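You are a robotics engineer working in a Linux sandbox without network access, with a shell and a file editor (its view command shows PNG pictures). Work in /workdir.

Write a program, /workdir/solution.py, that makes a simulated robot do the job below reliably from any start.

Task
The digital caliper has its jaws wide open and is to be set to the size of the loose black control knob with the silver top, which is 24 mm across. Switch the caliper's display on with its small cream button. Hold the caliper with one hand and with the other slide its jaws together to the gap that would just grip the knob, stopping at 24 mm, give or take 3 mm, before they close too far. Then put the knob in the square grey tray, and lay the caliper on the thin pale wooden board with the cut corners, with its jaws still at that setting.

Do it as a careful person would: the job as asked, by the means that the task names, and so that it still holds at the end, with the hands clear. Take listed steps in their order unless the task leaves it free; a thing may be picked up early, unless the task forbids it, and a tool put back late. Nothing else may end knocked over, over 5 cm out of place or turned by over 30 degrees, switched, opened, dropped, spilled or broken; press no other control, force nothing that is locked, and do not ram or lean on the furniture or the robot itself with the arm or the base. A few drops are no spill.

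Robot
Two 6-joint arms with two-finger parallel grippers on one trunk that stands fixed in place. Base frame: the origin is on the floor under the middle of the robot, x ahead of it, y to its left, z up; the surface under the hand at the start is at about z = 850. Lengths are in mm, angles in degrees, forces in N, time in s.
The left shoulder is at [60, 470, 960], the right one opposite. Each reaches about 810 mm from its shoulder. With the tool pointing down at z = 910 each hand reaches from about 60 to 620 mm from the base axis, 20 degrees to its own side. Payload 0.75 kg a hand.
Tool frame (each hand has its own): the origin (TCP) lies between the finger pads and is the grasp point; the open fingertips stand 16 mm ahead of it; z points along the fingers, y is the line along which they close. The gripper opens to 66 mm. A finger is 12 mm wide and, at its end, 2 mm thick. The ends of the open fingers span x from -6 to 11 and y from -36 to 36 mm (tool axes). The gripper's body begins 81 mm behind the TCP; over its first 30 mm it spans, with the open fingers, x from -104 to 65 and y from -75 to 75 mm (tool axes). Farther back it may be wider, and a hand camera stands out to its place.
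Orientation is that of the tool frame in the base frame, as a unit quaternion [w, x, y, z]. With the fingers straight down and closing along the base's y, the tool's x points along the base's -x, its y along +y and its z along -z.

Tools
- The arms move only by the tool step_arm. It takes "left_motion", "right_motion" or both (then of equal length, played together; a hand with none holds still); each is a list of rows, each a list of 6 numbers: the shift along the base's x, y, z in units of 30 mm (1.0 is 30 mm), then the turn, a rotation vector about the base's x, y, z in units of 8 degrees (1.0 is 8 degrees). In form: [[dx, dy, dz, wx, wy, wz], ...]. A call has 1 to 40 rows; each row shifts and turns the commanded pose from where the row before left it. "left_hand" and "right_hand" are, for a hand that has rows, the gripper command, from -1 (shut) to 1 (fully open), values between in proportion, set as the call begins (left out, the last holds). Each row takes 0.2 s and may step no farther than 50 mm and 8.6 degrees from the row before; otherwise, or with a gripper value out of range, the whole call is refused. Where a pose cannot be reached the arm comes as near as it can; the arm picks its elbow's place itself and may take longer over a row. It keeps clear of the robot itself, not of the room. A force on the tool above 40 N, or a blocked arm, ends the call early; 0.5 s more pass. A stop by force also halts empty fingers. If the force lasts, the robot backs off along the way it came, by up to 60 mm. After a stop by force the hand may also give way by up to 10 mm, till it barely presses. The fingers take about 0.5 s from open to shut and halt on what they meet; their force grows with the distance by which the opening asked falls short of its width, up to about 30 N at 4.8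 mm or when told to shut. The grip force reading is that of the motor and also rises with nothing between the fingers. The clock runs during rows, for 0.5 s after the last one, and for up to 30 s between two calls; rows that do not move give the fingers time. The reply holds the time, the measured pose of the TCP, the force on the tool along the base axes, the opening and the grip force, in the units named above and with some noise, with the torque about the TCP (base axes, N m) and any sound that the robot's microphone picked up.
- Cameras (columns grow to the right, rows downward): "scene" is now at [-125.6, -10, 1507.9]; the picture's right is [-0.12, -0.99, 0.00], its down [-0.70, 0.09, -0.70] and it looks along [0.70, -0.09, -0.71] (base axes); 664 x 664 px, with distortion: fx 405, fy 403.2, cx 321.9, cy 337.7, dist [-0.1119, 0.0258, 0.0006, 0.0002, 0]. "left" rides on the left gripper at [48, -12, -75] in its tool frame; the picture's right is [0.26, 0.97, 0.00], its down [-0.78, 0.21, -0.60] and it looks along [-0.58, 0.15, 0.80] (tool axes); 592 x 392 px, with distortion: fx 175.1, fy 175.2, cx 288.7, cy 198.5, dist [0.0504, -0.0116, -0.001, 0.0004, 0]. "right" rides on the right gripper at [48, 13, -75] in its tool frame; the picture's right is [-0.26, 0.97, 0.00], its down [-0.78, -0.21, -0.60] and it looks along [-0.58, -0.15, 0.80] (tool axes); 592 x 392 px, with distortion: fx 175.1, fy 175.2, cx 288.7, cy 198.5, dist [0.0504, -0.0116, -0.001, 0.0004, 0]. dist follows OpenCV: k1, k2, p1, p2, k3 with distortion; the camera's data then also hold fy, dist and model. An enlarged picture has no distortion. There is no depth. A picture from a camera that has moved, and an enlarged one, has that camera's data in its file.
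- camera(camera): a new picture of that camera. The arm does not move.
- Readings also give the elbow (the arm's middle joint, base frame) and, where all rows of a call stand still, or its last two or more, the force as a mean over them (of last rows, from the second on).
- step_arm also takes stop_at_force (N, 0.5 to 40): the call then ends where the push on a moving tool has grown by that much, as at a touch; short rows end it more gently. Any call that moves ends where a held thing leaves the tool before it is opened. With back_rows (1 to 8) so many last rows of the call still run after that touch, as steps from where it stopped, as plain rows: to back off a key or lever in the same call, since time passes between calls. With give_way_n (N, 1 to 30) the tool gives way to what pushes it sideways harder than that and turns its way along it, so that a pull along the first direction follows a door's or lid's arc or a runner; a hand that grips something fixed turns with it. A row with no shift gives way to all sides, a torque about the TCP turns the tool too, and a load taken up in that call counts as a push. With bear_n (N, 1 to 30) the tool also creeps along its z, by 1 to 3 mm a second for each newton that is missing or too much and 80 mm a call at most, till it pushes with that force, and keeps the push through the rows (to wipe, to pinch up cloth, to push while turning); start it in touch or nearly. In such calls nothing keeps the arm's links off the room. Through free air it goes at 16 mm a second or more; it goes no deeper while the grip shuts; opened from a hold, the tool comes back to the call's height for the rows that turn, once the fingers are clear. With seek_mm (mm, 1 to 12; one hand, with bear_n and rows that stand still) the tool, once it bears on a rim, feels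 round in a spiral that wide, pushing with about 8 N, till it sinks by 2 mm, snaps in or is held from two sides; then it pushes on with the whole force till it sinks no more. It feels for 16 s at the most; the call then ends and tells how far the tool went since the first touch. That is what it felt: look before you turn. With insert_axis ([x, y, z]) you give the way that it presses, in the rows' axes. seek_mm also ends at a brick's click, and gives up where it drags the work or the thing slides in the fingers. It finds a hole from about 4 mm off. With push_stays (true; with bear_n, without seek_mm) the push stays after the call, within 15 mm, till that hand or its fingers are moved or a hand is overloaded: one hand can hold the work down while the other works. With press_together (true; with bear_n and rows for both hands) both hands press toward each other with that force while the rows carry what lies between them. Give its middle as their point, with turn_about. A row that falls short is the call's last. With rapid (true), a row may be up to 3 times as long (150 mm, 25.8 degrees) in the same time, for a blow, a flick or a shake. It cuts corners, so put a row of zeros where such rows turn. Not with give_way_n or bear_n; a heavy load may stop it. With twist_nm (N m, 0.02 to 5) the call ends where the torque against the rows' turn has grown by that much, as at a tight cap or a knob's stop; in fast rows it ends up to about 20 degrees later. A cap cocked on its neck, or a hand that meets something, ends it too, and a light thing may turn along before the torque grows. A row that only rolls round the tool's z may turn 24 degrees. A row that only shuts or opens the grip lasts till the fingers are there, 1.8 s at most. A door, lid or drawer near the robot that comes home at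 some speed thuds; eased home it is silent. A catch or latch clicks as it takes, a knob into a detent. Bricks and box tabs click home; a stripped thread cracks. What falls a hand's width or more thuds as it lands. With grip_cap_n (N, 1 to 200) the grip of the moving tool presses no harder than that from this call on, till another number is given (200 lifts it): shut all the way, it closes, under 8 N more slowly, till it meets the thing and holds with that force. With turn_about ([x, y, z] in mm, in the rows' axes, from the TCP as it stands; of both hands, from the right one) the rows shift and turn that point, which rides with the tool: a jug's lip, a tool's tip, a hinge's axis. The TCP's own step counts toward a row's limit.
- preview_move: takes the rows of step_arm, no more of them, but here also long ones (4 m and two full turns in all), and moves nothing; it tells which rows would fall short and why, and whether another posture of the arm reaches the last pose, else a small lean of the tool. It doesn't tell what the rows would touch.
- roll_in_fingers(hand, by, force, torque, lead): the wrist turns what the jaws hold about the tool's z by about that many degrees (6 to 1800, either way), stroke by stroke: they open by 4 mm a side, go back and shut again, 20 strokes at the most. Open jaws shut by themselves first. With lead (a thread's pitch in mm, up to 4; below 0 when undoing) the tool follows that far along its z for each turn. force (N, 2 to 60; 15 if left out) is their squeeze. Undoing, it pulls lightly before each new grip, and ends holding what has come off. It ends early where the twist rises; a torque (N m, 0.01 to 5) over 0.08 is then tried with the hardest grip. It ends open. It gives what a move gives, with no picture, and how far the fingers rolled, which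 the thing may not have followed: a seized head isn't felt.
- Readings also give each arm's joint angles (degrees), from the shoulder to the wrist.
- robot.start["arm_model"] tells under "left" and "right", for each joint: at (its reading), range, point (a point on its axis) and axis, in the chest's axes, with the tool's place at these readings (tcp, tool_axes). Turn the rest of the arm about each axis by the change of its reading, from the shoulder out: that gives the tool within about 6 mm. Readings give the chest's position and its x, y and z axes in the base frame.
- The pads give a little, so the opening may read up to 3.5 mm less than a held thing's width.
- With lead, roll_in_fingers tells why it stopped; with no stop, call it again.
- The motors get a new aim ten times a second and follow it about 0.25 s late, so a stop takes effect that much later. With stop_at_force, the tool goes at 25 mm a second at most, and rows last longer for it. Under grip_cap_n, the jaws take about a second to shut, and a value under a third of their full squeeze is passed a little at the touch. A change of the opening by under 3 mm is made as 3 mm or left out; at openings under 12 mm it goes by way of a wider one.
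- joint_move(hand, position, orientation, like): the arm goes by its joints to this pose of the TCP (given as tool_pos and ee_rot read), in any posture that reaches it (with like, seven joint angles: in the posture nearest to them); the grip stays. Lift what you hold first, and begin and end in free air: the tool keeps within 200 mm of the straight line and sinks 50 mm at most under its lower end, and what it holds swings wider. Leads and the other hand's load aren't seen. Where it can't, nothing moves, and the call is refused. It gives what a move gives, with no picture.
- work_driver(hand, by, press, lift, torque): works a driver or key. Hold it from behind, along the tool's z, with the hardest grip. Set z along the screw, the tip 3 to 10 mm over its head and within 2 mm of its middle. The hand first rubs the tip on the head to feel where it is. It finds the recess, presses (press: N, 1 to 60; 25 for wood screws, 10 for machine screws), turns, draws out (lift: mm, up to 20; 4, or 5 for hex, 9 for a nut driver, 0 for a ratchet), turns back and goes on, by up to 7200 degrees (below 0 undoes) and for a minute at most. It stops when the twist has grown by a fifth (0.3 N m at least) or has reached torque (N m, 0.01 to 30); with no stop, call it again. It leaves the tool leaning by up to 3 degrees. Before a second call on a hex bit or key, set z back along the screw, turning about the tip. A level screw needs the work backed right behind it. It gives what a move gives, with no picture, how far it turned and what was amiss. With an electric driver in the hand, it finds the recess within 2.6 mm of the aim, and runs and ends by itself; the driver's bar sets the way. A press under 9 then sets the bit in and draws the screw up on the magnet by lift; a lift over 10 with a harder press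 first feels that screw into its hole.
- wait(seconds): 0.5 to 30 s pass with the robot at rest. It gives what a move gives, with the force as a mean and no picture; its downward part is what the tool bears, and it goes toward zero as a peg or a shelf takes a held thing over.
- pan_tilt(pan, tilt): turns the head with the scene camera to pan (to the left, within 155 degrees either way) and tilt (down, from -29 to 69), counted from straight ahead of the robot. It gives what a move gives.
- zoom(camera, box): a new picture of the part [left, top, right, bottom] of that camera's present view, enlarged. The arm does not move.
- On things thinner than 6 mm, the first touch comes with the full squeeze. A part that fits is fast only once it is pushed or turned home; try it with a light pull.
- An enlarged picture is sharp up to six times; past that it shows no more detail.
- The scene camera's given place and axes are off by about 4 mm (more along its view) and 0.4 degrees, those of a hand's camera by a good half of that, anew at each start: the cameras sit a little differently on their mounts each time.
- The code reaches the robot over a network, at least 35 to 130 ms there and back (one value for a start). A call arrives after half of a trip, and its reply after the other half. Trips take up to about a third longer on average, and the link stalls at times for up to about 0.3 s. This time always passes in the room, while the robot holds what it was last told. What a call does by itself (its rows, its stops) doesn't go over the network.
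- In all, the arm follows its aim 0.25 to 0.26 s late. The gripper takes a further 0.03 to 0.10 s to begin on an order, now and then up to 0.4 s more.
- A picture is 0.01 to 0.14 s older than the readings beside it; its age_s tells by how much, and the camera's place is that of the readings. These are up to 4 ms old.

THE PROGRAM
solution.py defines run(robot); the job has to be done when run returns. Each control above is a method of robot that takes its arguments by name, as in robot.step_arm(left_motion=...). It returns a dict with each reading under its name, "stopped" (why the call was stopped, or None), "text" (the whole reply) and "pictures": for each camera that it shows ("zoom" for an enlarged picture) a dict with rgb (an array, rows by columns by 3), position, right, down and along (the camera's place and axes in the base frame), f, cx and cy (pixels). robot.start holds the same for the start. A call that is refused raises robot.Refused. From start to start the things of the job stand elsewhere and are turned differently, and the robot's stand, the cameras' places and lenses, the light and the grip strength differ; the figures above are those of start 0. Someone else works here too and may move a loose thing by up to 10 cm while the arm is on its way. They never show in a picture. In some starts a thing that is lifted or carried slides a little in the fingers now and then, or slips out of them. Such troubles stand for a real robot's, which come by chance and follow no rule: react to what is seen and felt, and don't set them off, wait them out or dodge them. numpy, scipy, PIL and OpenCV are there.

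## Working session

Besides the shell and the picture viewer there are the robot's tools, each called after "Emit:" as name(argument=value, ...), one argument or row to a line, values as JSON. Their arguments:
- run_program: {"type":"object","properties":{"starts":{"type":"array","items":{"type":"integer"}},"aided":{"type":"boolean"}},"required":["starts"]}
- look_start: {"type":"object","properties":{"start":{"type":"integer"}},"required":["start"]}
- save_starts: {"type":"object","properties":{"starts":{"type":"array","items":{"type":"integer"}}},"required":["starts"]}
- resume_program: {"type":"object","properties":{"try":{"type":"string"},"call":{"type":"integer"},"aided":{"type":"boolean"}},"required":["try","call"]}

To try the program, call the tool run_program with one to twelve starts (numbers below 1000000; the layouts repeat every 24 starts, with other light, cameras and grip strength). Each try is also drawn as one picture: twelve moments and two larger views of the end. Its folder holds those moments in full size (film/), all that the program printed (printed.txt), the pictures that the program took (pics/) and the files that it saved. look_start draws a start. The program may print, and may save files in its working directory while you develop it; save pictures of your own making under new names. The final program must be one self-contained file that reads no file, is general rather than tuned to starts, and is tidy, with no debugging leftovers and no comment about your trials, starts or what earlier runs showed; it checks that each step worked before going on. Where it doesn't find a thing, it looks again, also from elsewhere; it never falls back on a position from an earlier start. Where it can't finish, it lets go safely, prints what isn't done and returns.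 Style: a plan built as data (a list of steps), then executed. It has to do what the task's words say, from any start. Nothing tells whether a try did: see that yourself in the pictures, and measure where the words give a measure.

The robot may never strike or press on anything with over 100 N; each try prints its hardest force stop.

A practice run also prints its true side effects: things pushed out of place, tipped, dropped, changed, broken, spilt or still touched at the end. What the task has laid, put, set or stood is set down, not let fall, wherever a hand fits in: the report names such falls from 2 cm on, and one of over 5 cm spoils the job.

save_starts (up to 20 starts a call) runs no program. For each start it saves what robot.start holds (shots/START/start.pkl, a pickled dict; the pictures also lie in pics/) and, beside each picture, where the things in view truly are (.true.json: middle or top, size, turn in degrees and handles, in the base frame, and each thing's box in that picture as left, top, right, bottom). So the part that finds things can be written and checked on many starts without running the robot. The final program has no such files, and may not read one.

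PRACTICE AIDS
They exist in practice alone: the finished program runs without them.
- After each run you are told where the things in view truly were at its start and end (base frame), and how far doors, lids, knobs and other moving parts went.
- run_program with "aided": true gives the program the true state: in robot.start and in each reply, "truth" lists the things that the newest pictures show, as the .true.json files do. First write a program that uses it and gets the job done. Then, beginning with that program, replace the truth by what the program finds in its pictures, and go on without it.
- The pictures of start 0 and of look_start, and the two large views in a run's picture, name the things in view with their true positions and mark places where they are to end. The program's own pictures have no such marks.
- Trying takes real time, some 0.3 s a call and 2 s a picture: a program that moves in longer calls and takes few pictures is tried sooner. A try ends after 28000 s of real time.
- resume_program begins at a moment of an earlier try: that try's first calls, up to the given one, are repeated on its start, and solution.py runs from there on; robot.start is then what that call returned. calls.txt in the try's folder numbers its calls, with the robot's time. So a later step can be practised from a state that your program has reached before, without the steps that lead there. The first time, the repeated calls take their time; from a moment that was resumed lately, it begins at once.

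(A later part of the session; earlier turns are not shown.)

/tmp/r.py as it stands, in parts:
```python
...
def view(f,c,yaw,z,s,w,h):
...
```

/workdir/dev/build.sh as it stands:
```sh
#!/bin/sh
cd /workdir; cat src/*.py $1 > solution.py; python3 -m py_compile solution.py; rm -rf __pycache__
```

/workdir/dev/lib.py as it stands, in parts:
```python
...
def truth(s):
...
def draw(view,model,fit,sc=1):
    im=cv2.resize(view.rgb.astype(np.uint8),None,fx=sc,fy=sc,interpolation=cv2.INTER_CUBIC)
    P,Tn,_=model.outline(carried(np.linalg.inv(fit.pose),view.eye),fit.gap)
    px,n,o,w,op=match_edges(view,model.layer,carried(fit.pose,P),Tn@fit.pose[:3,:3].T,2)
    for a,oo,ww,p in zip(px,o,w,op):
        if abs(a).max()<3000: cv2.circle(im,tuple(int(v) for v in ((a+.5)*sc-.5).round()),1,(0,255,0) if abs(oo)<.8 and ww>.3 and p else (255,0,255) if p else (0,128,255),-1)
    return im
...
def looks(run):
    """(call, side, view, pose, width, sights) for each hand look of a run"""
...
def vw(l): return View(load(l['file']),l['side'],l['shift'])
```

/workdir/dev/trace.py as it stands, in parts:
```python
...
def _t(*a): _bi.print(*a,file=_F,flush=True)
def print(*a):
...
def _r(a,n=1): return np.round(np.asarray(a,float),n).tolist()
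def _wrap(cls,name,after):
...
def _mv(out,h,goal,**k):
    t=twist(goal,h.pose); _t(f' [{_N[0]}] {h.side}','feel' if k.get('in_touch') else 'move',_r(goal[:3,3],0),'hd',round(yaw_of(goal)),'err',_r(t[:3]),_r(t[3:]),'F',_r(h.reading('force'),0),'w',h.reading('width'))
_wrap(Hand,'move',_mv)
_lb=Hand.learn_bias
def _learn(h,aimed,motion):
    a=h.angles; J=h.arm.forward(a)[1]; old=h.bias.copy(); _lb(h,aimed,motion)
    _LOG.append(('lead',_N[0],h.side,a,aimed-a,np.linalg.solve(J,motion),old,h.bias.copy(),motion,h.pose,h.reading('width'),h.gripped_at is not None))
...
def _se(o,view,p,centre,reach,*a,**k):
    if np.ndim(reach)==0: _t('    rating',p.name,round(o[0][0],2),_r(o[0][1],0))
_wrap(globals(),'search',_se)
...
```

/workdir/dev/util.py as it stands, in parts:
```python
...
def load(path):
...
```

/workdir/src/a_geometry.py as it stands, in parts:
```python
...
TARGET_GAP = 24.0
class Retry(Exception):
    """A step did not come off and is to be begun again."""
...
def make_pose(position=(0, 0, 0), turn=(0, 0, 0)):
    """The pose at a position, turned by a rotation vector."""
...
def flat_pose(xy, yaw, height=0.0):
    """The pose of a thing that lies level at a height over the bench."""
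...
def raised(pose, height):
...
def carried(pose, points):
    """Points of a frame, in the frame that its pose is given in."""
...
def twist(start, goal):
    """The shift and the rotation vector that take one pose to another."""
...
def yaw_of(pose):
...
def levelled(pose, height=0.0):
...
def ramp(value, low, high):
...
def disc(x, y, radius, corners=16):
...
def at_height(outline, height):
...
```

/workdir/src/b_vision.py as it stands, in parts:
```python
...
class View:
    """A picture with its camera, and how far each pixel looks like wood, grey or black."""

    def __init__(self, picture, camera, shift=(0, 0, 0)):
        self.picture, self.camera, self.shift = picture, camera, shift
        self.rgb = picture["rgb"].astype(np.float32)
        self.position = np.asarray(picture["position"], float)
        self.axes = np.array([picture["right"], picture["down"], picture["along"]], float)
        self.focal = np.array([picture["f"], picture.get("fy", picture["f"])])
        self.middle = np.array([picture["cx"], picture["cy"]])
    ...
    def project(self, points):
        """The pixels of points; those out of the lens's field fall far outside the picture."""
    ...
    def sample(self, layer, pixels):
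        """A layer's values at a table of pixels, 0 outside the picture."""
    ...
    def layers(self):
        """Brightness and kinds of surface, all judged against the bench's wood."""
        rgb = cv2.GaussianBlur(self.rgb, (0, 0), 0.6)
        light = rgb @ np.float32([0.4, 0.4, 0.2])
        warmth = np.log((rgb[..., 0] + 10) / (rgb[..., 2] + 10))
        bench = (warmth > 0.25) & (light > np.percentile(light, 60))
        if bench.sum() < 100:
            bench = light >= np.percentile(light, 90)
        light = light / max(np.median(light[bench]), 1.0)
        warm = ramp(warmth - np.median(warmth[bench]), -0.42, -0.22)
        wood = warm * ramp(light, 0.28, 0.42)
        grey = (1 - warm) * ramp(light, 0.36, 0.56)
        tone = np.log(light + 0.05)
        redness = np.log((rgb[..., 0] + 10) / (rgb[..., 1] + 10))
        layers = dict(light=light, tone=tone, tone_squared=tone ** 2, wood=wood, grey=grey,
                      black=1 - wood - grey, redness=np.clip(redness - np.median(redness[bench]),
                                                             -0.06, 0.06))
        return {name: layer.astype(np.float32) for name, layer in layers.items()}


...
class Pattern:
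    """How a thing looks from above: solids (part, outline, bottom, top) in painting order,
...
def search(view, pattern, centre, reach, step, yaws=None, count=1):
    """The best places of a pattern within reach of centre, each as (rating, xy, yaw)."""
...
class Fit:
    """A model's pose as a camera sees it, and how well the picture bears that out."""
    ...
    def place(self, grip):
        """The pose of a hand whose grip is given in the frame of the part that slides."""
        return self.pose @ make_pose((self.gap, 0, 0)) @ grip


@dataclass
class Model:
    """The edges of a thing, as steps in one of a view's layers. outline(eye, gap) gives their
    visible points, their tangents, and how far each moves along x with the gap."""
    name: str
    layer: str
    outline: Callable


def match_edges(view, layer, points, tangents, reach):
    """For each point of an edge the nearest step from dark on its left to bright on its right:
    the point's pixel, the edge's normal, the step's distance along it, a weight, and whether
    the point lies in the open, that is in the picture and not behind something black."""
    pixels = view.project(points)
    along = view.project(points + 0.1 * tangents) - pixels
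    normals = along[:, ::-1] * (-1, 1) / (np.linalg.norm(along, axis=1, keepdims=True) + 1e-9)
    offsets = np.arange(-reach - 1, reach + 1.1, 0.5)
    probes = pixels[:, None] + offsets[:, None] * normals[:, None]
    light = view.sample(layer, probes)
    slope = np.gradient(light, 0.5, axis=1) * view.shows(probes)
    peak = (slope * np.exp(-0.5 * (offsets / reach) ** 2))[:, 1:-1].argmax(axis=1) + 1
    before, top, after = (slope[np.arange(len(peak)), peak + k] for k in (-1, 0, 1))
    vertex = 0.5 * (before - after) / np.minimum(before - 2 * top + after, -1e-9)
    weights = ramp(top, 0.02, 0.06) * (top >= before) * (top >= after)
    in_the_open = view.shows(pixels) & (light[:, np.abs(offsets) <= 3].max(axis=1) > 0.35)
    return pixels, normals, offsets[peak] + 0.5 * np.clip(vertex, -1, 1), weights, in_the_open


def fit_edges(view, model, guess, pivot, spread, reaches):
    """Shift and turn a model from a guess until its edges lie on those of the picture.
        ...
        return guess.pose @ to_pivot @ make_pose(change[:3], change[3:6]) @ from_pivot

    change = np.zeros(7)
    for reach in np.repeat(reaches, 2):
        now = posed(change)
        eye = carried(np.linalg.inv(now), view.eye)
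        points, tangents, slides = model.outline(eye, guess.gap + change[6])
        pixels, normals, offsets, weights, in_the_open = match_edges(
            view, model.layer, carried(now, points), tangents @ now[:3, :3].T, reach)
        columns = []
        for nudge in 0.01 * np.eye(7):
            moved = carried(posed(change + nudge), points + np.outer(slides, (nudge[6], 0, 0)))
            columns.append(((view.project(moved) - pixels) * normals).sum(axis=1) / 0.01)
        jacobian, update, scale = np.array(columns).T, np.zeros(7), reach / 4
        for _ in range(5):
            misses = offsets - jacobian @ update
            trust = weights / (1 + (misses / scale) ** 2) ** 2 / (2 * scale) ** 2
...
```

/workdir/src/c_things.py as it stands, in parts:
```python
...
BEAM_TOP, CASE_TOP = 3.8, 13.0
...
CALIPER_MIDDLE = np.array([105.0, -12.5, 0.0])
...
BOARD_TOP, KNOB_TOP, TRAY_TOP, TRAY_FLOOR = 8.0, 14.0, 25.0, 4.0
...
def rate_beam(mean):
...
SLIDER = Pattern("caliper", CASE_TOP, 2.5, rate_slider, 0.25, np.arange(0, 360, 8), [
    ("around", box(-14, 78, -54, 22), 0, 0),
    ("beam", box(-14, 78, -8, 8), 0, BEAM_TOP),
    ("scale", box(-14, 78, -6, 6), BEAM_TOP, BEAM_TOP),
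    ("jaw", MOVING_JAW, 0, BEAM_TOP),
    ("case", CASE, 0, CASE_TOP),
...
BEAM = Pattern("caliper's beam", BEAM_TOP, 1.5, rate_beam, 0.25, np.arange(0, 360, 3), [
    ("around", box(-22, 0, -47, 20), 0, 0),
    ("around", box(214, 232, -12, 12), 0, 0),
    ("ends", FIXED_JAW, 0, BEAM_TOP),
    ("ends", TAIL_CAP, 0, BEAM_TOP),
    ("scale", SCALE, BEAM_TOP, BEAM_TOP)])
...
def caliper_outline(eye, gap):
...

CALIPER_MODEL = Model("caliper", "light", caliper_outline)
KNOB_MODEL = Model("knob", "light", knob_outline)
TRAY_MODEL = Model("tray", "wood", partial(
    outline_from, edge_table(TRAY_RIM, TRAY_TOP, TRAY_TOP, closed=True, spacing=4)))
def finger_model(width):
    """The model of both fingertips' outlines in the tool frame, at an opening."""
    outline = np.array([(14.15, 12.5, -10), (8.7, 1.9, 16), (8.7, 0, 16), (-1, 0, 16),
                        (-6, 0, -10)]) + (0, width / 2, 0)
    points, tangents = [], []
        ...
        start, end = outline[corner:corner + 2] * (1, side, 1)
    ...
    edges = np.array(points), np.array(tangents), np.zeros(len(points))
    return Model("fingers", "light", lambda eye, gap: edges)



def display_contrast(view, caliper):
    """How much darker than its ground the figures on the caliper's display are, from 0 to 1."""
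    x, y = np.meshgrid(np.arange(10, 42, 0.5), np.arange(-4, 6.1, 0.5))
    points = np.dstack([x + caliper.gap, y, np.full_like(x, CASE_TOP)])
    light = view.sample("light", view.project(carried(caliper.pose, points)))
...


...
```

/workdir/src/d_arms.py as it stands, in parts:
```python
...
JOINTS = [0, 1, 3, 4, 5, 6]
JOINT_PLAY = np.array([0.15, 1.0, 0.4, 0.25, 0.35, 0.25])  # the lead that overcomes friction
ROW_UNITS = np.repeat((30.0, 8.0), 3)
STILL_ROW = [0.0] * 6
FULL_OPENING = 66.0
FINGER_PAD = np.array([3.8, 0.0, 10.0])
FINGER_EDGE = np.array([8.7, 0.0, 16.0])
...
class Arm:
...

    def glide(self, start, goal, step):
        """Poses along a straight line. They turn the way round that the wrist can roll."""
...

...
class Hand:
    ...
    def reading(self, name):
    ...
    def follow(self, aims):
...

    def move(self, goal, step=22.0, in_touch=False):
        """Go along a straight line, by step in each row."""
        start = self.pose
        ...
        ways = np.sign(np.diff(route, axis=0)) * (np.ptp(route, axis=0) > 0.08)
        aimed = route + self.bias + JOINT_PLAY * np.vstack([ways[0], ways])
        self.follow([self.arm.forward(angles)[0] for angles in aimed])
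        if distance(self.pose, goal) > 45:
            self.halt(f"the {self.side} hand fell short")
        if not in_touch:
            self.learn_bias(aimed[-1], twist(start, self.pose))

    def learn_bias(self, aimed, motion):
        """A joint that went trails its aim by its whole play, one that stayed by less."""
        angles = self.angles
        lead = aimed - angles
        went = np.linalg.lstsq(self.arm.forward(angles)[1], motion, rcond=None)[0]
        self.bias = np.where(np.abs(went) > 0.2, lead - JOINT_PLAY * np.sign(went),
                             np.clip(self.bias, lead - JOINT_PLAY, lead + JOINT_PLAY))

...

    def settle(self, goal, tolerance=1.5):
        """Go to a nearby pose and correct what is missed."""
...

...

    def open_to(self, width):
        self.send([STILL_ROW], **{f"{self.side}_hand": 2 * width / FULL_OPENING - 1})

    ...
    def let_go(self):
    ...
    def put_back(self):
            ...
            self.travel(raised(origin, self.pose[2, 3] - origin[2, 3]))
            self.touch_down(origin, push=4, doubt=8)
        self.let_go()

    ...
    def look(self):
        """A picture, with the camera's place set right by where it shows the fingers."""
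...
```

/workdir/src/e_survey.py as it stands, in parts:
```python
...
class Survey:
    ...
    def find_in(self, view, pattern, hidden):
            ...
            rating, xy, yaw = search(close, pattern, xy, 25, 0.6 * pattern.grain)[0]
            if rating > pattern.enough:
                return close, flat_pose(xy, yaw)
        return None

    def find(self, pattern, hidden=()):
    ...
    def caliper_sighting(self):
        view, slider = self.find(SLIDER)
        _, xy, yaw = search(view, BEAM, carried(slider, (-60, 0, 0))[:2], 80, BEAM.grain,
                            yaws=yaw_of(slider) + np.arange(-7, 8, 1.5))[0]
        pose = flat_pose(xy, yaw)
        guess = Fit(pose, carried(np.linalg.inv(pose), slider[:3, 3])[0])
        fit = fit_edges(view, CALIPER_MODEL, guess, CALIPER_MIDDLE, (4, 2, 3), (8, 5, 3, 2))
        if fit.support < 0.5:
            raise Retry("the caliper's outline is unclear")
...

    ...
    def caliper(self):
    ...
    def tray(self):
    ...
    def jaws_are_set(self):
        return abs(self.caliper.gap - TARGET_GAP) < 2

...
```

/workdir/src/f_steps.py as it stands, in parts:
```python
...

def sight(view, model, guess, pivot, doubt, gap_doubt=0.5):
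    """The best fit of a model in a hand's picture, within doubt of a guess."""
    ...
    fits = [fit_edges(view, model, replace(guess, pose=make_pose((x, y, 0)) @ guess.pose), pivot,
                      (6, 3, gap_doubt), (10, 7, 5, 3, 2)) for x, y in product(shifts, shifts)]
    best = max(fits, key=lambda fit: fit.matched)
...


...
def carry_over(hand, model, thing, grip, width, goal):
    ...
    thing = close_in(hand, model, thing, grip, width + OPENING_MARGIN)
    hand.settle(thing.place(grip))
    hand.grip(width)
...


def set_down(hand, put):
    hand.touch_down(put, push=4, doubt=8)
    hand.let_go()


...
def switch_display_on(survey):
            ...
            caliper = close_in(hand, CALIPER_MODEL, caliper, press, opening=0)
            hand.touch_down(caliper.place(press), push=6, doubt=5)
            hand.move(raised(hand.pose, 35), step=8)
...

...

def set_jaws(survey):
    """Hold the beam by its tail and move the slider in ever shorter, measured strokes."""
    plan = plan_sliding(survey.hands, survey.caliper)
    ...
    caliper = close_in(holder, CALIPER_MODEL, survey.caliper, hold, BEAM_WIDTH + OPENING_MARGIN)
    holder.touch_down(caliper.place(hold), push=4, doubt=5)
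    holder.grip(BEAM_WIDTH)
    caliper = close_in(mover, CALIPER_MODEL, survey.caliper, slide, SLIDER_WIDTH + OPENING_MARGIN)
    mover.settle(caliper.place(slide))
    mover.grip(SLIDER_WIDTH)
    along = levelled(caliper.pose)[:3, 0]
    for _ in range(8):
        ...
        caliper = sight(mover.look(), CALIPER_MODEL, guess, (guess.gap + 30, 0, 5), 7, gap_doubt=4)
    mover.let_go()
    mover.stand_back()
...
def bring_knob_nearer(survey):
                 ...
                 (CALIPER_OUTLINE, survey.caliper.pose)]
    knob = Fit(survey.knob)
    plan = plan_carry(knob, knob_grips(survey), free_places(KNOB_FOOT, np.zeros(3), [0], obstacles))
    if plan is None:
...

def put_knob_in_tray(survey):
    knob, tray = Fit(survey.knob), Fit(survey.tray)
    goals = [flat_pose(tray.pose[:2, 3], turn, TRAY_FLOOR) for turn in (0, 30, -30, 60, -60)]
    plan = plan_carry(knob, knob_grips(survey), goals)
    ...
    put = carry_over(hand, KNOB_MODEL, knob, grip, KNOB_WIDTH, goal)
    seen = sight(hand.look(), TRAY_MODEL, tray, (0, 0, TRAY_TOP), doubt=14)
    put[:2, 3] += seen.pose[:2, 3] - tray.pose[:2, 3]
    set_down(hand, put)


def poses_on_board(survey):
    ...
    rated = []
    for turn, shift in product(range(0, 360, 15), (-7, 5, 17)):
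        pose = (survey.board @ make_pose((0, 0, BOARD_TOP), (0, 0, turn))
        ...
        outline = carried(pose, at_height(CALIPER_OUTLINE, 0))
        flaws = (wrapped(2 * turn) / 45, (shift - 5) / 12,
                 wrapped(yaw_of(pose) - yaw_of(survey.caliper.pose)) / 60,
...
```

```bash
cd /workdir; cp -r src /tmp/src_v1; python3 - <<'E'
import re
def sub(path,old,new,count=1):
    s=open(path).read(); assert s.count(old)>=1,(path,old[:60]); open(path,'w').write(s.replace(old,new,count))
b='src/b_vision.py'; c='src/c_things.py'; d='src/d_arms.py'; e='src/e_survey.py'; f='src/f_steps.py'
# vision
sub(b,'''"""A picture with its camera, and how far each pixel looks like wood, grey or black."""''','''"""A picture with its camera."""''')
sub(b,'''        wood = warm * ramp(light, 0.28, 0.42)
        grey = (1 - warm) * ramp(light, 0.36, 0.56)
        tone = np.log(light + 0.05)
        redness = np.log((rgb[..., 0] + 10) / (rgb[..., 1] + 10))
        layers = dict(light=light, tone=tone, tone_squared=tone ** 2, wood=wood, grey=grey,
                      black=1 - wood - grey, redness=np.clip(redness - np.median(redness[bench]),
                                                             -0.06, 0.06))
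''','''        tone = np.log(light + 0.05)
        redness = np.log((rgb[..., 0] + 10) / (rgb[..., 1] + 10))
        layers = {"light": light, "tone": tone, "tone_squared": tone ** 2,
                  "wood": warm * ramp(light, 0.28, 0.42),
                  "grey": (1 - warm) * ramp(light, 0.36, 0.56),
                  "redness": np.clip(redness - np.median(redness[bench]), -0.06, 0.06)}
''')
sub(b,'''    """The edges of a thing, as steps in one of a view's layers. outline(eye, gap) gives their
    visible points, their tangents, and how far each moves along x with the gap."""
    name: str
    layer: str
''','''    """The edges of a thing. outline(eye, gap) gives their visible points, their tangents,
    and how far each moves along x with the gap."""
    name: str
''')
sub(b,'def match_edges(view, layer, points','def match_edges(view, points')
sub(b,'view.sample(layer, probes)','view.sample("light", probes)')
sub(b,'view, model.layer, carried(now','view, carried(now')
sub(b,'''        return self.pose @ make_pose((self.gap, 0, 0)) @ grip
''','''        return self.pose @ make_pose((self.gap, 0, 0)) @ grip

    def with_gap(self, gap):
        """This fit at another gap, the part that slides staying where it is."""
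        return replace(self, pose=self.pose @ make_pose((self.gap - gap, 0, 0)), gap=gap)
''')
# things
s=open(c).read()
s=re.sub(r'def rate_beam.*?\n\n\n','',s,flags=re.S,count=1)
s=re.sub(r'BEAM = Pattern.*?BEAM_TOP\)\]\)\nKNOB','KNOB',s,flags=re.S,count=1)
s=re.sub(r'TRAY_MODEL = .*?\n\n\n','\n\n',s,flags=re.S,count=1)
s=s.replace('Model("caliper", "light",','Model("caliper",').replace('Model("knob", "light",','Model("knob",').replace('Model("fingers", "light",','Model("fingers",')
s=s.replace('''


def display_contrast''','''

def gauge(view, caliper, gaps):
    """Of several gaps the one at which the edges across the caliper's beam show best."""
    def evidence(fit):
        eye = carried(np.linalg.inv(fit.pose), view.eye)
        points, tangents, slides = caliper_outline(eye, fit.gap)
        across = (slides == 0) & (np.abs(tangents[:, 0]) < 0.7)
        _, _, offsets, weights, _ = match_edges(view, carried(fit.pose, points[across]),
                                                tangents[across] @ fit.pose[:3, :3].T, 3)
        return np.sum(weights / (1 + (offsets / 1.5) ** 2))

    return max((caliper.with_gap(gap) for gap in gaps), key=evidence)


def display_contrast''')
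s=s.replace('\n\n\n\ndef ','\n\n\ndef ')
open(c,'w').write(s)
# survey
sub(e,'''            if rating > pattern.enough:
                return''','''            if rating > pattern.enough:
                _, xy, yaw = search(close, pattern, xy, 6, 0.5 * pattern.grain,
                                    yaws=yaw + np.arange(-6, 7, 2))[0]
                return''')
sub(e,'''        _, xy, yaw = search(view, BEAM, carried(slider, (-60, 0, 0))[:2], 80, BEAM.grain,
                            yaws=yaw_of(slider) + np.arange(-7, 8, 1.5))[0]
        pose = flat_pose(xy, yaw)
        guess = Fit(pose, carried(np.linalg.inv(pose), slider[:3, 3])[0])
        fit = fit_edges(view, CALIPER_MODEL, guess, CALIPER_MIDDLE, (4, 2, 3), (8, 5, 3, 2))
''','''        fit = fit_edges(view, CALIPER_MODEL, Fit(slider).with_gap(45), (75, 0, 5),
                        (4, 2, 0.01), (8, 5, 3, 2))
        fit = fit_edges(view, CALIPER_MODEL, gauge(view, fit, np.arange(0, 150, 0.5)),
                        CALIPER_MIDDLE, (4, 2, 2), (4, 3, 2))
''')
E
sed -i 's/match_edges(view,model.layer,/match_edges(view,/' dev/lib.py
cat > dev/t_cal.py <<'E'
exec(open('/workdir/dev/lib.py').read())
def cal(view,xy):
    r,xy,yaw=search(view,SLIDER,np.array(xy),25,1.5)[0]
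    _,xy,yaw=search(view,SLIDER,xy,6,1.25,yaws=yaw+np.arange(-6,7,2))[0]
    slider=flat_pose(xy,yaw)
    f0=fit_edges(view, CALIPER_MODEL, Fit(slider).with_gap(45), (75, 0, 5),(4, 2, 0.01), (8, 5, 3, 2))
    t=time.time(); g=gauge(view,f0,np.arange(0,150,.5)); t=time.time()-t
    f=fit_edges(view, CALIPER_MODEL, g,CALIPER_MIDDLE, (4, 2, 2), (4, 3, 2))
    return r,yaw,g.gap,f,t
if __name__=='__main__':
  for s in range(12):
    T=truth(s)
    v=View(load(f'runs/006_start{s}/pics/004_zoom.png'),'scene')
    r,yaw,g,f,t=cal(v,T['caliper slider']['centre'][:2]+np.array(0) if 0 else np.array(T['caliper slider']['centre'][:2])+(0,0))
    print(s,round(r,2),yaw,round(yaw_of(f.pose),1),g,round(f.gap,2),f.matched,round(f.support,2),round(t,2))
  for run in sorted(glob.glob('runs/010_*')):
    sc=sorted(glob.glob(run+'/pics/*_scene.png'))[1:]
    found=re.findall(r'found caliper \[([-\d.]+), ([-\d.]+)\].*?gap ([-\d.]+)',open(run+'/trace.txt').read(),flags=re.S)
    for fn,(x,y,gap) in list(zip(sc,found))[:7]:
        n=int(os.path.basename(fn)[:3]); v=View(load(f'{run}/pics/{n+1:03d}_zoom.png'),'scene')
        r,yaw,g,f,t=cal(v,(float(x),float(y)))
        print(run[-7:],n,round(r,2),yaw,round(yaw_of(f.pose),1),g,round(f.gap,2),'old',gap,f.matched,round(f.support,2))
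E
python3 dev/t_cal.py
```

```text
0 0.24 270.0 -90.0 70.0 70.09 306 0.94 0.12
1 0.14 264.0 -94.9 70.0 70.06 299 0.91 0.12
2 0.21 268.0 -90.1 69.5 70.02 285 0.87 0.12
3 0.38 260.0 -99.1 70.5 70.1 312 0.95 0.13
4 0.42 270.0 -90.0 70.0 70.17 295 0.9 0.14
5 0.6 270.0 -90.1 71.0 70.7 289 0.88 0.13
6 0.22 0.0 1.1 70.5 70.56 292 0.92 0.13
7 0.37 260.0 -100.5 71.0 70.8 282 0.86 0.12
8 0.04 92.0 94.8 78.5 78.13 61 0.2 0.13
9 0.07 266.0 -89.9 77.0 76.91 236 0.79 0.12
10 0.09 266.0 -90.4 75.5 74.79 253 0.85 0.12
11 0.32 250.0 -108.5 70.0 69.93 302 0.93 0.12
_start1 5 0.62 264.0 -94.9 70.0 70.07 old 70.12 298 0.91
_start1 32 0.48 266.0 -94.8 73.0 73.1 old 73.11 304 0.93
_start1 80 0.48 266.0 -94.4 25.5 25.78 old 25.79 288 0.91
_start1 113 0.48 266.0 -94.4 25.5 25.8 old 25.82 292 0.92
_start1 148 0.46 234.0 -127.5 26.5 26.65 old 26.64 258 0.93
_start1 172 0.44 250.0 -111.7 25.0 25.37 old 25.39 261 0.93
_start1 203 0.46 232.0 -127.7 25.0 25.05 old 25.08 260 0.93
start14 5 0.63 242.0 -117.3 70.5 70.54 old 70.77 279 0.86
start14 19 0.65 242.0 -118.3 70.5 70.66 old 70.76 280 0.86
start14 41 0.5 242.0 -118.3 70.0 69.99 old 70.16 290 0.89
start14 82 0.51 266.0 -93.8 68.5 68.28 old 68.5 285 0.87
start14 129 0.5 266.0 -93.9 24.0 23.95 old 23.98 282 0.91
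start14 166 0.5 266.0 -93.9 24.0 23.94 old 23.97 277 0.9
start14 202 0.39 236.0 -123.8 24.5 24.4 old 24.47 250 0.87
_start2 5 0.6 270.0 -90.0 69.5 69.99 old 69.52 276 0.84
_start2 31 0.51 270.0 -90.0 68.5 69.19 old 69.2 285 0.87
_start2 93 0.52 270.0 -89.8 24.5 24.84 old 24.66 299 0.95
_start2 128 0.53 270.0 -89.8 24.5 24.85 old 24.68 302 0.96
_start2 163 0.52 258.0 -102.8 26.5 26.61 old 26.68 257 0.88
_start2 193 0.54 272.0 -87.7 24.0 24.47 old 24.31 280 0.88
_start2 226 0.5 258.0 -102.8 24.5 24.49 old 24.5 267 0.92
_start3 5 0.52 260.0 -99.0 70.5 70.03 old 70.04 291 0.89
_start3 32 0.4 260.0 -99.0 69.0 68.34 old 68.32 300 0.92
_start3 85 0.46 262.0 -98.5 23.5 23.54 old 23.58 278 0.89
_start3 113 0.46 262.0 -98.5 23.5 23.55 old 23.58 283 0.91
_start3 156 0.34 300.0 -59.8 24.0 24.11 old -3.35 267 0.91
_start3 195 0.43 268.0 -92.4 22.5 22.67 old 22.69 275 0.9
_start3 235 0.35 300.0 -60.0 23.0 22.93 old 23.03 261 0.89
_start6 5 0.65 0.0 1.0 70.5 70.21 old 70.56 291 0.91
_start6 30 0.64 0.0 1.0 73.0 72.83 old 73.21 283 0.89
_start6 51 0.52 2.0 1.1 75.5 75.53 old 75.9 281 0.88
_start6 91 0.43 276.0 -82.9 77.5 76.95 old 77.06 277 0.84
_start6 145 0.46 274.0 -84.6 25.5 25.17 old 25.27 285 0.9
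_start6 182 0.46 274.0 -84.6 25.5 25.13 old 25.25 287 0.91
_start6 216 0.46 274.0 -84.7 25.5 25.16 old 25.29 284 0.9
_start8 5 0.64 280.0 -80.0 71.0 70.27 old 70.77 286 0.87
_start8 30 0.54 280.0 -79.9 72.5 71.89 old 71.88 284 0.86
_start8 79 0.51 280.0 -79.2 24.5 24.28 old 24.35 277 0.9
_start8 113 0.51 280.0 -79.2 24.5 24.27 old 24.34 278 0.9
_start8 146 0.35 300.0 -59.3 25.0 24.68 old 24.79 273 0.93
```

```bash
cd /workdir; python3 - <<'E'
import re
def sub(path,old,new,count=1):
    s=open(path).read(); assert s.count(old)>=1,(path,old[:60]); open(path,'w').write(s.replace(old,new,count))
b='src/b_vision.py'; c='src/c_things.py'; d='src/d_arms.py'; e='src/e_survey.py'; f='src/f_steps.py'
sub(d,'''JOINT_PLAY = np.array([0.15, 1.0, 0.4, 0.25, 0.35, 0.25])  # the lead that overcomes friction
''','')
sub(d,'''    def glide(self''','''    def play(self, pose):
        """The lead that overcomes each joint's friction; the shoulder's grows with its load."""
        reach = np.linalg.norm(pose[:2, 3] - self.shoulder[:2])
        return np.array([0.11, 0.55 + reach / 850, 0.35, 0.12, 0.2, 0.15])

    def glide(self''')
sub(d,'''    def move(self, goal, step=22.0, in_touch=False):
        """Go along a straight line, by step in each row."""''','''    def nudge(self, shift):
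        """Go on a little in the direction of the last move."""
        self.follow([make_pose(shift) @ self.aim])

    def move(self, goal, step=22.0):
        """Go along a straight line, by step in each row."""''')
sub(d,'''        aimed = route + self.bias + JOINT_PLAY * np.vstack([ways[0], ways])
''','''        plays = np.linspace(self.arm.play(start), self.arm.play(goal), len(route))
        aimed = route + self.bias + plays * np.vstack([ways[0], ways])
''')
sub(d,'''        if not in_touch:
            self.learn_bias(aimed[-1], twist(start, self.pose))
''','''        self.learn_bias(aimed[-1], twist(start, self.pose))
''')
sub(d,'''        angles = self.angles
        lead = aimed - angles
''','''        angles, play = self.angles, self.arm.play(self.pose)
        lead = aimed - angles
''')
sub(d,'''lead - JOINT_PLAY * np.sign(went),
                             np.clip(self.bias, lead - JOINT_PLAY, lead + JOINT_PLAY))''','''lead - play * np.sign(went),
                             np.clip(self.bias, lead - play, lead + play))''')
s=open(d).read()
i=s.index('    def settle('); j=s.index('    def open_to(')
s=s[:i]+'''    def sink(self, goal):
        """Aim a little lower, and sideways toward the upright line through a goal."""
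        self.nudge((*0.7 * twist(self.pose, goal)[:2], -SINK_STEP))

    def come_down(self, goal):
        """Go down to a pose, the last of the way in small steps that don't swing about it."""
        self.move(raised(goal, min(self.pose[2, 3] - goal[2, 3] - 4, 6)), step=6)
        for _ in range(12):
            if self.pose[2, 3] < goal[2, 3] + SINK_STEP / 2:
                return
            self.sink(goal)

    def touch_down(self, goal, push, doubt):
        """Go down to a pose whose height is in doubt, until the tool bears on something."""
        self.move(raised(goal, min(self.pose[2, 3] - goal[2, 3] - 4, doubt + 3)), step=6)
        top, free_force = self.pose[2, 3], self.reading("force")[2]
        for depth in np.arange(SINK_STEP, top - goal[2, 3] + doubt + push + 8, SINK_STEP):
            self.sink(goal)
            lag, borne = self.pose[2, 3] - top + depth, self.reading("force")[2] - free_force
            if lag > push or (lag > 0.5 and borne > push):
                return
        raise Retry(f"the {self.side} hand felt nothing under it")

'''+s[j:]
s=s.replace('FULL_OPENING = 66.0\n','SINK_STEP = 1.5\nFULL_OPENING = 66.0\n').replace('self.touch_down(origin, push=4, doubt=8)','self.touch_down(origin, push=3.5, doubt=8)')
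open(d,'w').write(s)
sub(f,'hand.settle(thing.place(grip))','hand.come_down(thing.place(grip))')
sub(f,'mover.settle(caliper.place(slide))','mover.come_down(caliper.place(slide))')
sub(f,'hand.touch_down(put, push=4, doubt=8)','hand.touch_down(put, push=3.5, doubt=10)')
sub(f,'holder.touch_down(caliper.place(hold), push=4, doubt=5)','holder.touch_down(caliper.place(hold), push=3.5, doubt=4)')
sub(f,'push=6, doubt=5','push=6, doubt=4')
s=open(f).read()
i=s.index('    along = levelled(caliper.pose)'); j=s.index('    mover.let_go()')
s=s[:i]+'''    slide_to_size(mover, caliper)
'''+s[j:]
s=s.replace('''def set_jaws(survey):
    """Hold the beam by its tail and move the slider in ever shorter, measured strokes."""''','''def slide_to_size(hand, caliper):
    """Move the gripped slider by one long stroke and then short ones, gauging after each."""
    along, last_stroke = levelled(caliper.pose)[:3, 0], 0.0
    for _ in range(12):
        excess = caliper.gap - TARGET_GAP
        if -0.7 < excess < 0.9:
            return
        stroke = 6 - excess if excess > 10 else np.clip(-0.8 * excess, -2.5, 2.5)
        start = hand.pose
        if stroke * last_stroke > 0 and abs(stroke) < 3:
            hand.nudge(stroke * along)
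        else:
            hand.move(make_pose(stroke * along) @ start, step=3)
        last_stroke, went = stroke, twist(start, hand.pose)[:3] @ along
        view = hand.look()
        caliper = replace(caliper, pose=hand.pose @ np.linalg.inv(start) @ caliper.pose)
        caliper = caliper.with_gap(caliper.gap + went)
        caliper = sight(view, CALIPER_MODEL, caliper, (caliper.gap + 30, 0, 5), doubt=0)
        caliper = gauge(view, caliper, caliper.gap + np.linspace(-5, 5, 51))


def set_jaws(survey):
    """Hold the beam by its tail with one hand, and work the slider with the other."""''')
s=s.replace('def sight(view, model, guess, pivot, doubt, gap_doubt=0.5):','def sight(view, model, guess, pivot, doubt):').replace('(6, 3, gap_doubt)','(6, 3, 0.5)')
s=s.replace('''    seen = sight(hand.look(), TRAY_MODEL, tray, (0, 0, TRAY_TOP), doubt=14)
    put[:2, 3] += seen.pose[:2, 3] - tray.pose[:2, 3]
    set_down(hand, put)
''','''    set_down(hand, make_pose(shift_into_tray(hand.look(), goal)) @ put)
''').replace('''    knob, tray = Fit(survey.knob), Fit(survey.tray)
    goals = [flat_pose(tray.pose[:2, 3], turn''','''    knob = Fit(survey.knob)
    goals = [flat_pose(survey.tray[:2, 3], turn''')
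s=s.replace('''def put_knob_in_tray(''','''def shift_into_tray(view, goal):
    """The least shift from a goal to a place where the tray hides the wood all around."""
    around = at_height(np.vstack([disc(0, 0, radius, 48) for radius in (25, 35, 45)]),
                       TRAY_TOP - TRAY_FLOOR)
    for shift in sorted(product(range(-18, 19, 3), range(-18, 19, 3), [0]), key=np.linalg.norm):
        if view.sample("wood", view.project([carried(goal, around) + shift])).sum() < 1:
            return shift
    raise Retry("the tray is not where it was")


def put_knob_in_tray(''')
s=s.replace('product(range(0, 360, 15), (-7, 5, 17))','product(range(0, 360, 15), (0, 12, 22))').replace('(shift - 5) / 12','(shift - 12) / 12')
open(f,'w').write(s)
sub(e,'abs(self.caliper.gap - TARGET_GAP) < 2','-2.2 < self.caliper.gap - TARGET_GAP < 2.6')
t='dev/trace.py'
sub(t,"_wrap(Hand,'move',_mv)","""_wrap(Hand,'move',_mv)
_wrap(Hand,'sink',lambda o,h,g: _t(f' [{_N[0]}]   sink',_r(twist(g,h.pose)[:3]),'F',_r(h.reading('force'),0),h.reading('width')))
_wrap(globals(),'gauge',lambda o,v,c,g: _t('    gauge',round(c.gap,1),'->',round(o.gap,1)))
_wrap(globals(),'shift_into_tray',lambda o,v,g: _t('    tray shift',o))""")
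sub(t,"'feel' if k.get('in_touch') else 'move'","'move'")
sub(t,"if np.ndim(reach)==0:","if np.ndim(reach)==0 and reach>10:")
E
sed -i "s/r,yaw,g,f,t=cal(v,T.*/c=T['caliper slider']; u=np.array(T['digital caliper']['centre'][:2]); r,xy,_=search(v,SLIDER,u,70,2.5)[0]; r,yaw,g,f,t=cal(v,xy)/" dev/t_cal.py; python3 dev/t_cal.py | head -12
cat > /tmp/v3.py <<'E'
exec(open('/workdir/dev/lib.py').read())
for run in sorted(glob.glob('runs/010_*')):
    prev=None
    for l in looks(run):
        for s in l['sights']:
            if s[0]=='tray':
                g=flat_pose(s[1][:2,3],0,TRAY_FLOOR)
                try: print(run,'tray',shift_into_tray(vw(l),g), None if s[3] is None else (s[3]-s[1])[:2,3].round(1),end=' | ')
                except Retry as e: print(run,e)
                out=[]
                for dx,dy in ((30,0),(-30,0),(0,30),(0,-30),(50,0),(-50,0),(0,50),(0,-50),(0,90),(0,-90),(90,0),(-90,0)):
                    try: out.append(tuple(np.add(shift_into_tray(vw(l),make_pose((dx,dy,0))@g)[:2],(dx,dy)).tolist()))
                    except Retry: out.append('-')
                print(out)
                break
        if run.endswith('6') and l['call']>170: break
    out=[]
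    for l in looks(run):
        if 27<l['width']<29 and l['sights'] and l['sights'][0][0]=='caliper':
            s=l['sights'][0]; v=vw(l)
            r=[]
            for d in (-3,0,3):
                c=sight(v,CALIPER_MODEL,Fit(s[1],s[2]).with_gap(s[2]+d),(s[2]+30,0,5),0); r.append(round(float(gauge(v,c,c.gap+np.linspace(-5,5,51)).gap),1))
            out.append((round(float(s[4]),1),r))
    print(out)
E
python3 /tmp/v3.py
```

```text
0 0.57 270.0 -90.0 70.0 70.08 308 0.94 0.12
1 0.61 264.0 -94.9 70.0 70.05 303 0.93 0.12
2 0.57 268.0 -90.1 69.5 70.01 289 0.88 0.11
3 0.51 260.0 -99.1 70.5 70.1 305 0.93 0.11
4 0.62 270.0 -90.0 70.0 70.16 296 0.91 0.11
5 0.56 270.0 -90.1 71.0 70.67 288 0.88 0.11
6 0.6 2.0 1.1 70.5 70.55 291 0.92 0.11
7 0.58 258.0 -100.6 71.5 70.89 282 0.86 0.11
8 0.63 280.0 -80.0 71.0 70.27 300 0.92 0.11
9 0.58 270.0 -89.9 71.0 70.17 299 0.91 0.12
10 0.57 270.0 -90.3 71.0 70.91 297 0.91 0.11
11 0.57 250.0 -108.5 70.0 69.9 303 0.93 0.1
runs/010_start1 tray (0, 0, 0) [3.3 5.8] | [(18, 12), '-', (3, 15), '-', '-', '-', '-', '-', '-', '-', '-', (-108, 15)]
[(28.2, [28.3, 28.4, 28.3]), (24.1, [26.0, 25.9, 26.0])]
runs/010_start14 tray (-9, 0, 0) [-9.  -1.8] | ['-', (-15, 0), '-', '-', '-', '-', '-', '-', '-', '-', '-', (-108, 12)]
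[(28.6, [28.6, 29.1, 28.6]), (26.6, [26.7, 26.5, 26.6]), (23.7, [23.7, 23.8, 23.7])]
runs/010_start2 tray (-3, 0, 0) [-4.8  4.6] | ['-', '-', (-6, 15), '-', '-', '-', '-', '-', '-', '-', '-', (-108, 18)]
[(31.3, [31.4, 31.6, 31.4]), (28.1, [28.2, 28.1, 28.1]), (25.2, [25.2, 25.2, 25.4]), (22.6, [22.7, 22.7, 22.9]), (22.8, [22.9, 22.8, 23.1]), (23.1, [23.2, 23.1, 23.3]), (24.8, [25.0, 24.8, 25.0])]
runs/010_start3 tray (-3, 0, 0) [-11.9   6.6] | ['-', (-21, 3), (-12, 12), '-', '-', '-', '-', '-', '-', '-', '-', '-']
[(30.6, [30.7, 30.9, 30.6]), (27.8, [27.9, 27.8, 27.8]), (24.9, [24.8, 24.9, 25.0]), (23.4, [23.5, 23.4, 23.5])]
runs/010_start6 tray (0, 0, 0) None | ['-', (-24, 6), (-12, 12), '-', '-', (-38, 15), '-', '-', '-', '-', '-', (-102, 15)]
runs/010_start6 tray (0, 0, 0) None | ['-', (-24, 9), (-15, 12), '-', '-', (-38, 15), '-', '-', '-', '-', '-', (-102, 15)]
[(29.3, [29.5, 29.6, 29.2]), (27.0, [27.3, 27.0, 27.1]), (27.9, [25.4, 25.5, 25.4]), (22.1, [22.0, 22.2, 22.8]), (21.5, [21.7, 21.5, 21.5]), (24.8, [24.8, 24.7, 24.7])]
runs/010_start8 tray (0, 0, 0) [-5.8 -7.8] | ['-', (-12, -12), '-', (-3, -21), '-', '-', '-', '-', '-', '-', '-', (-108, 6)]
[(28.5, [28.6, 28.6, 28.6]), (26.0, [25.9, 25.9, 25.9]), (24.0, [24.0, 24.0, 24.0])]
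```

```bash
cd /workdir; dev/build.sh dev/trace.py; python3 -m pyflakes solution.py 2>/dev/null | head; cat > dev/sum.sh <<'E'
#!/bin/sh
# summary of traces of a run number
for d in /workdir/runs/$1_start*; do echo "== $(basename $d): gaps $(grep -o 'display [0-9.]* gap [-0-9.]*' $d/trace.txt | awk '{printf "%s ",$4}') | gauge $(grep -o 'gauge.*' $d/trace.txt | awk '$4<40 && $2!=45 {printf "%s ",$4}') | touch $(grep -o 'touched err \[[^]]*\]' $d/trace.txt | sed 's/touched err //; s/, /,/g' | tr '\n' ' ')"; done
E
chmod +x dev/sum.sh
```

```text
(no output)
```

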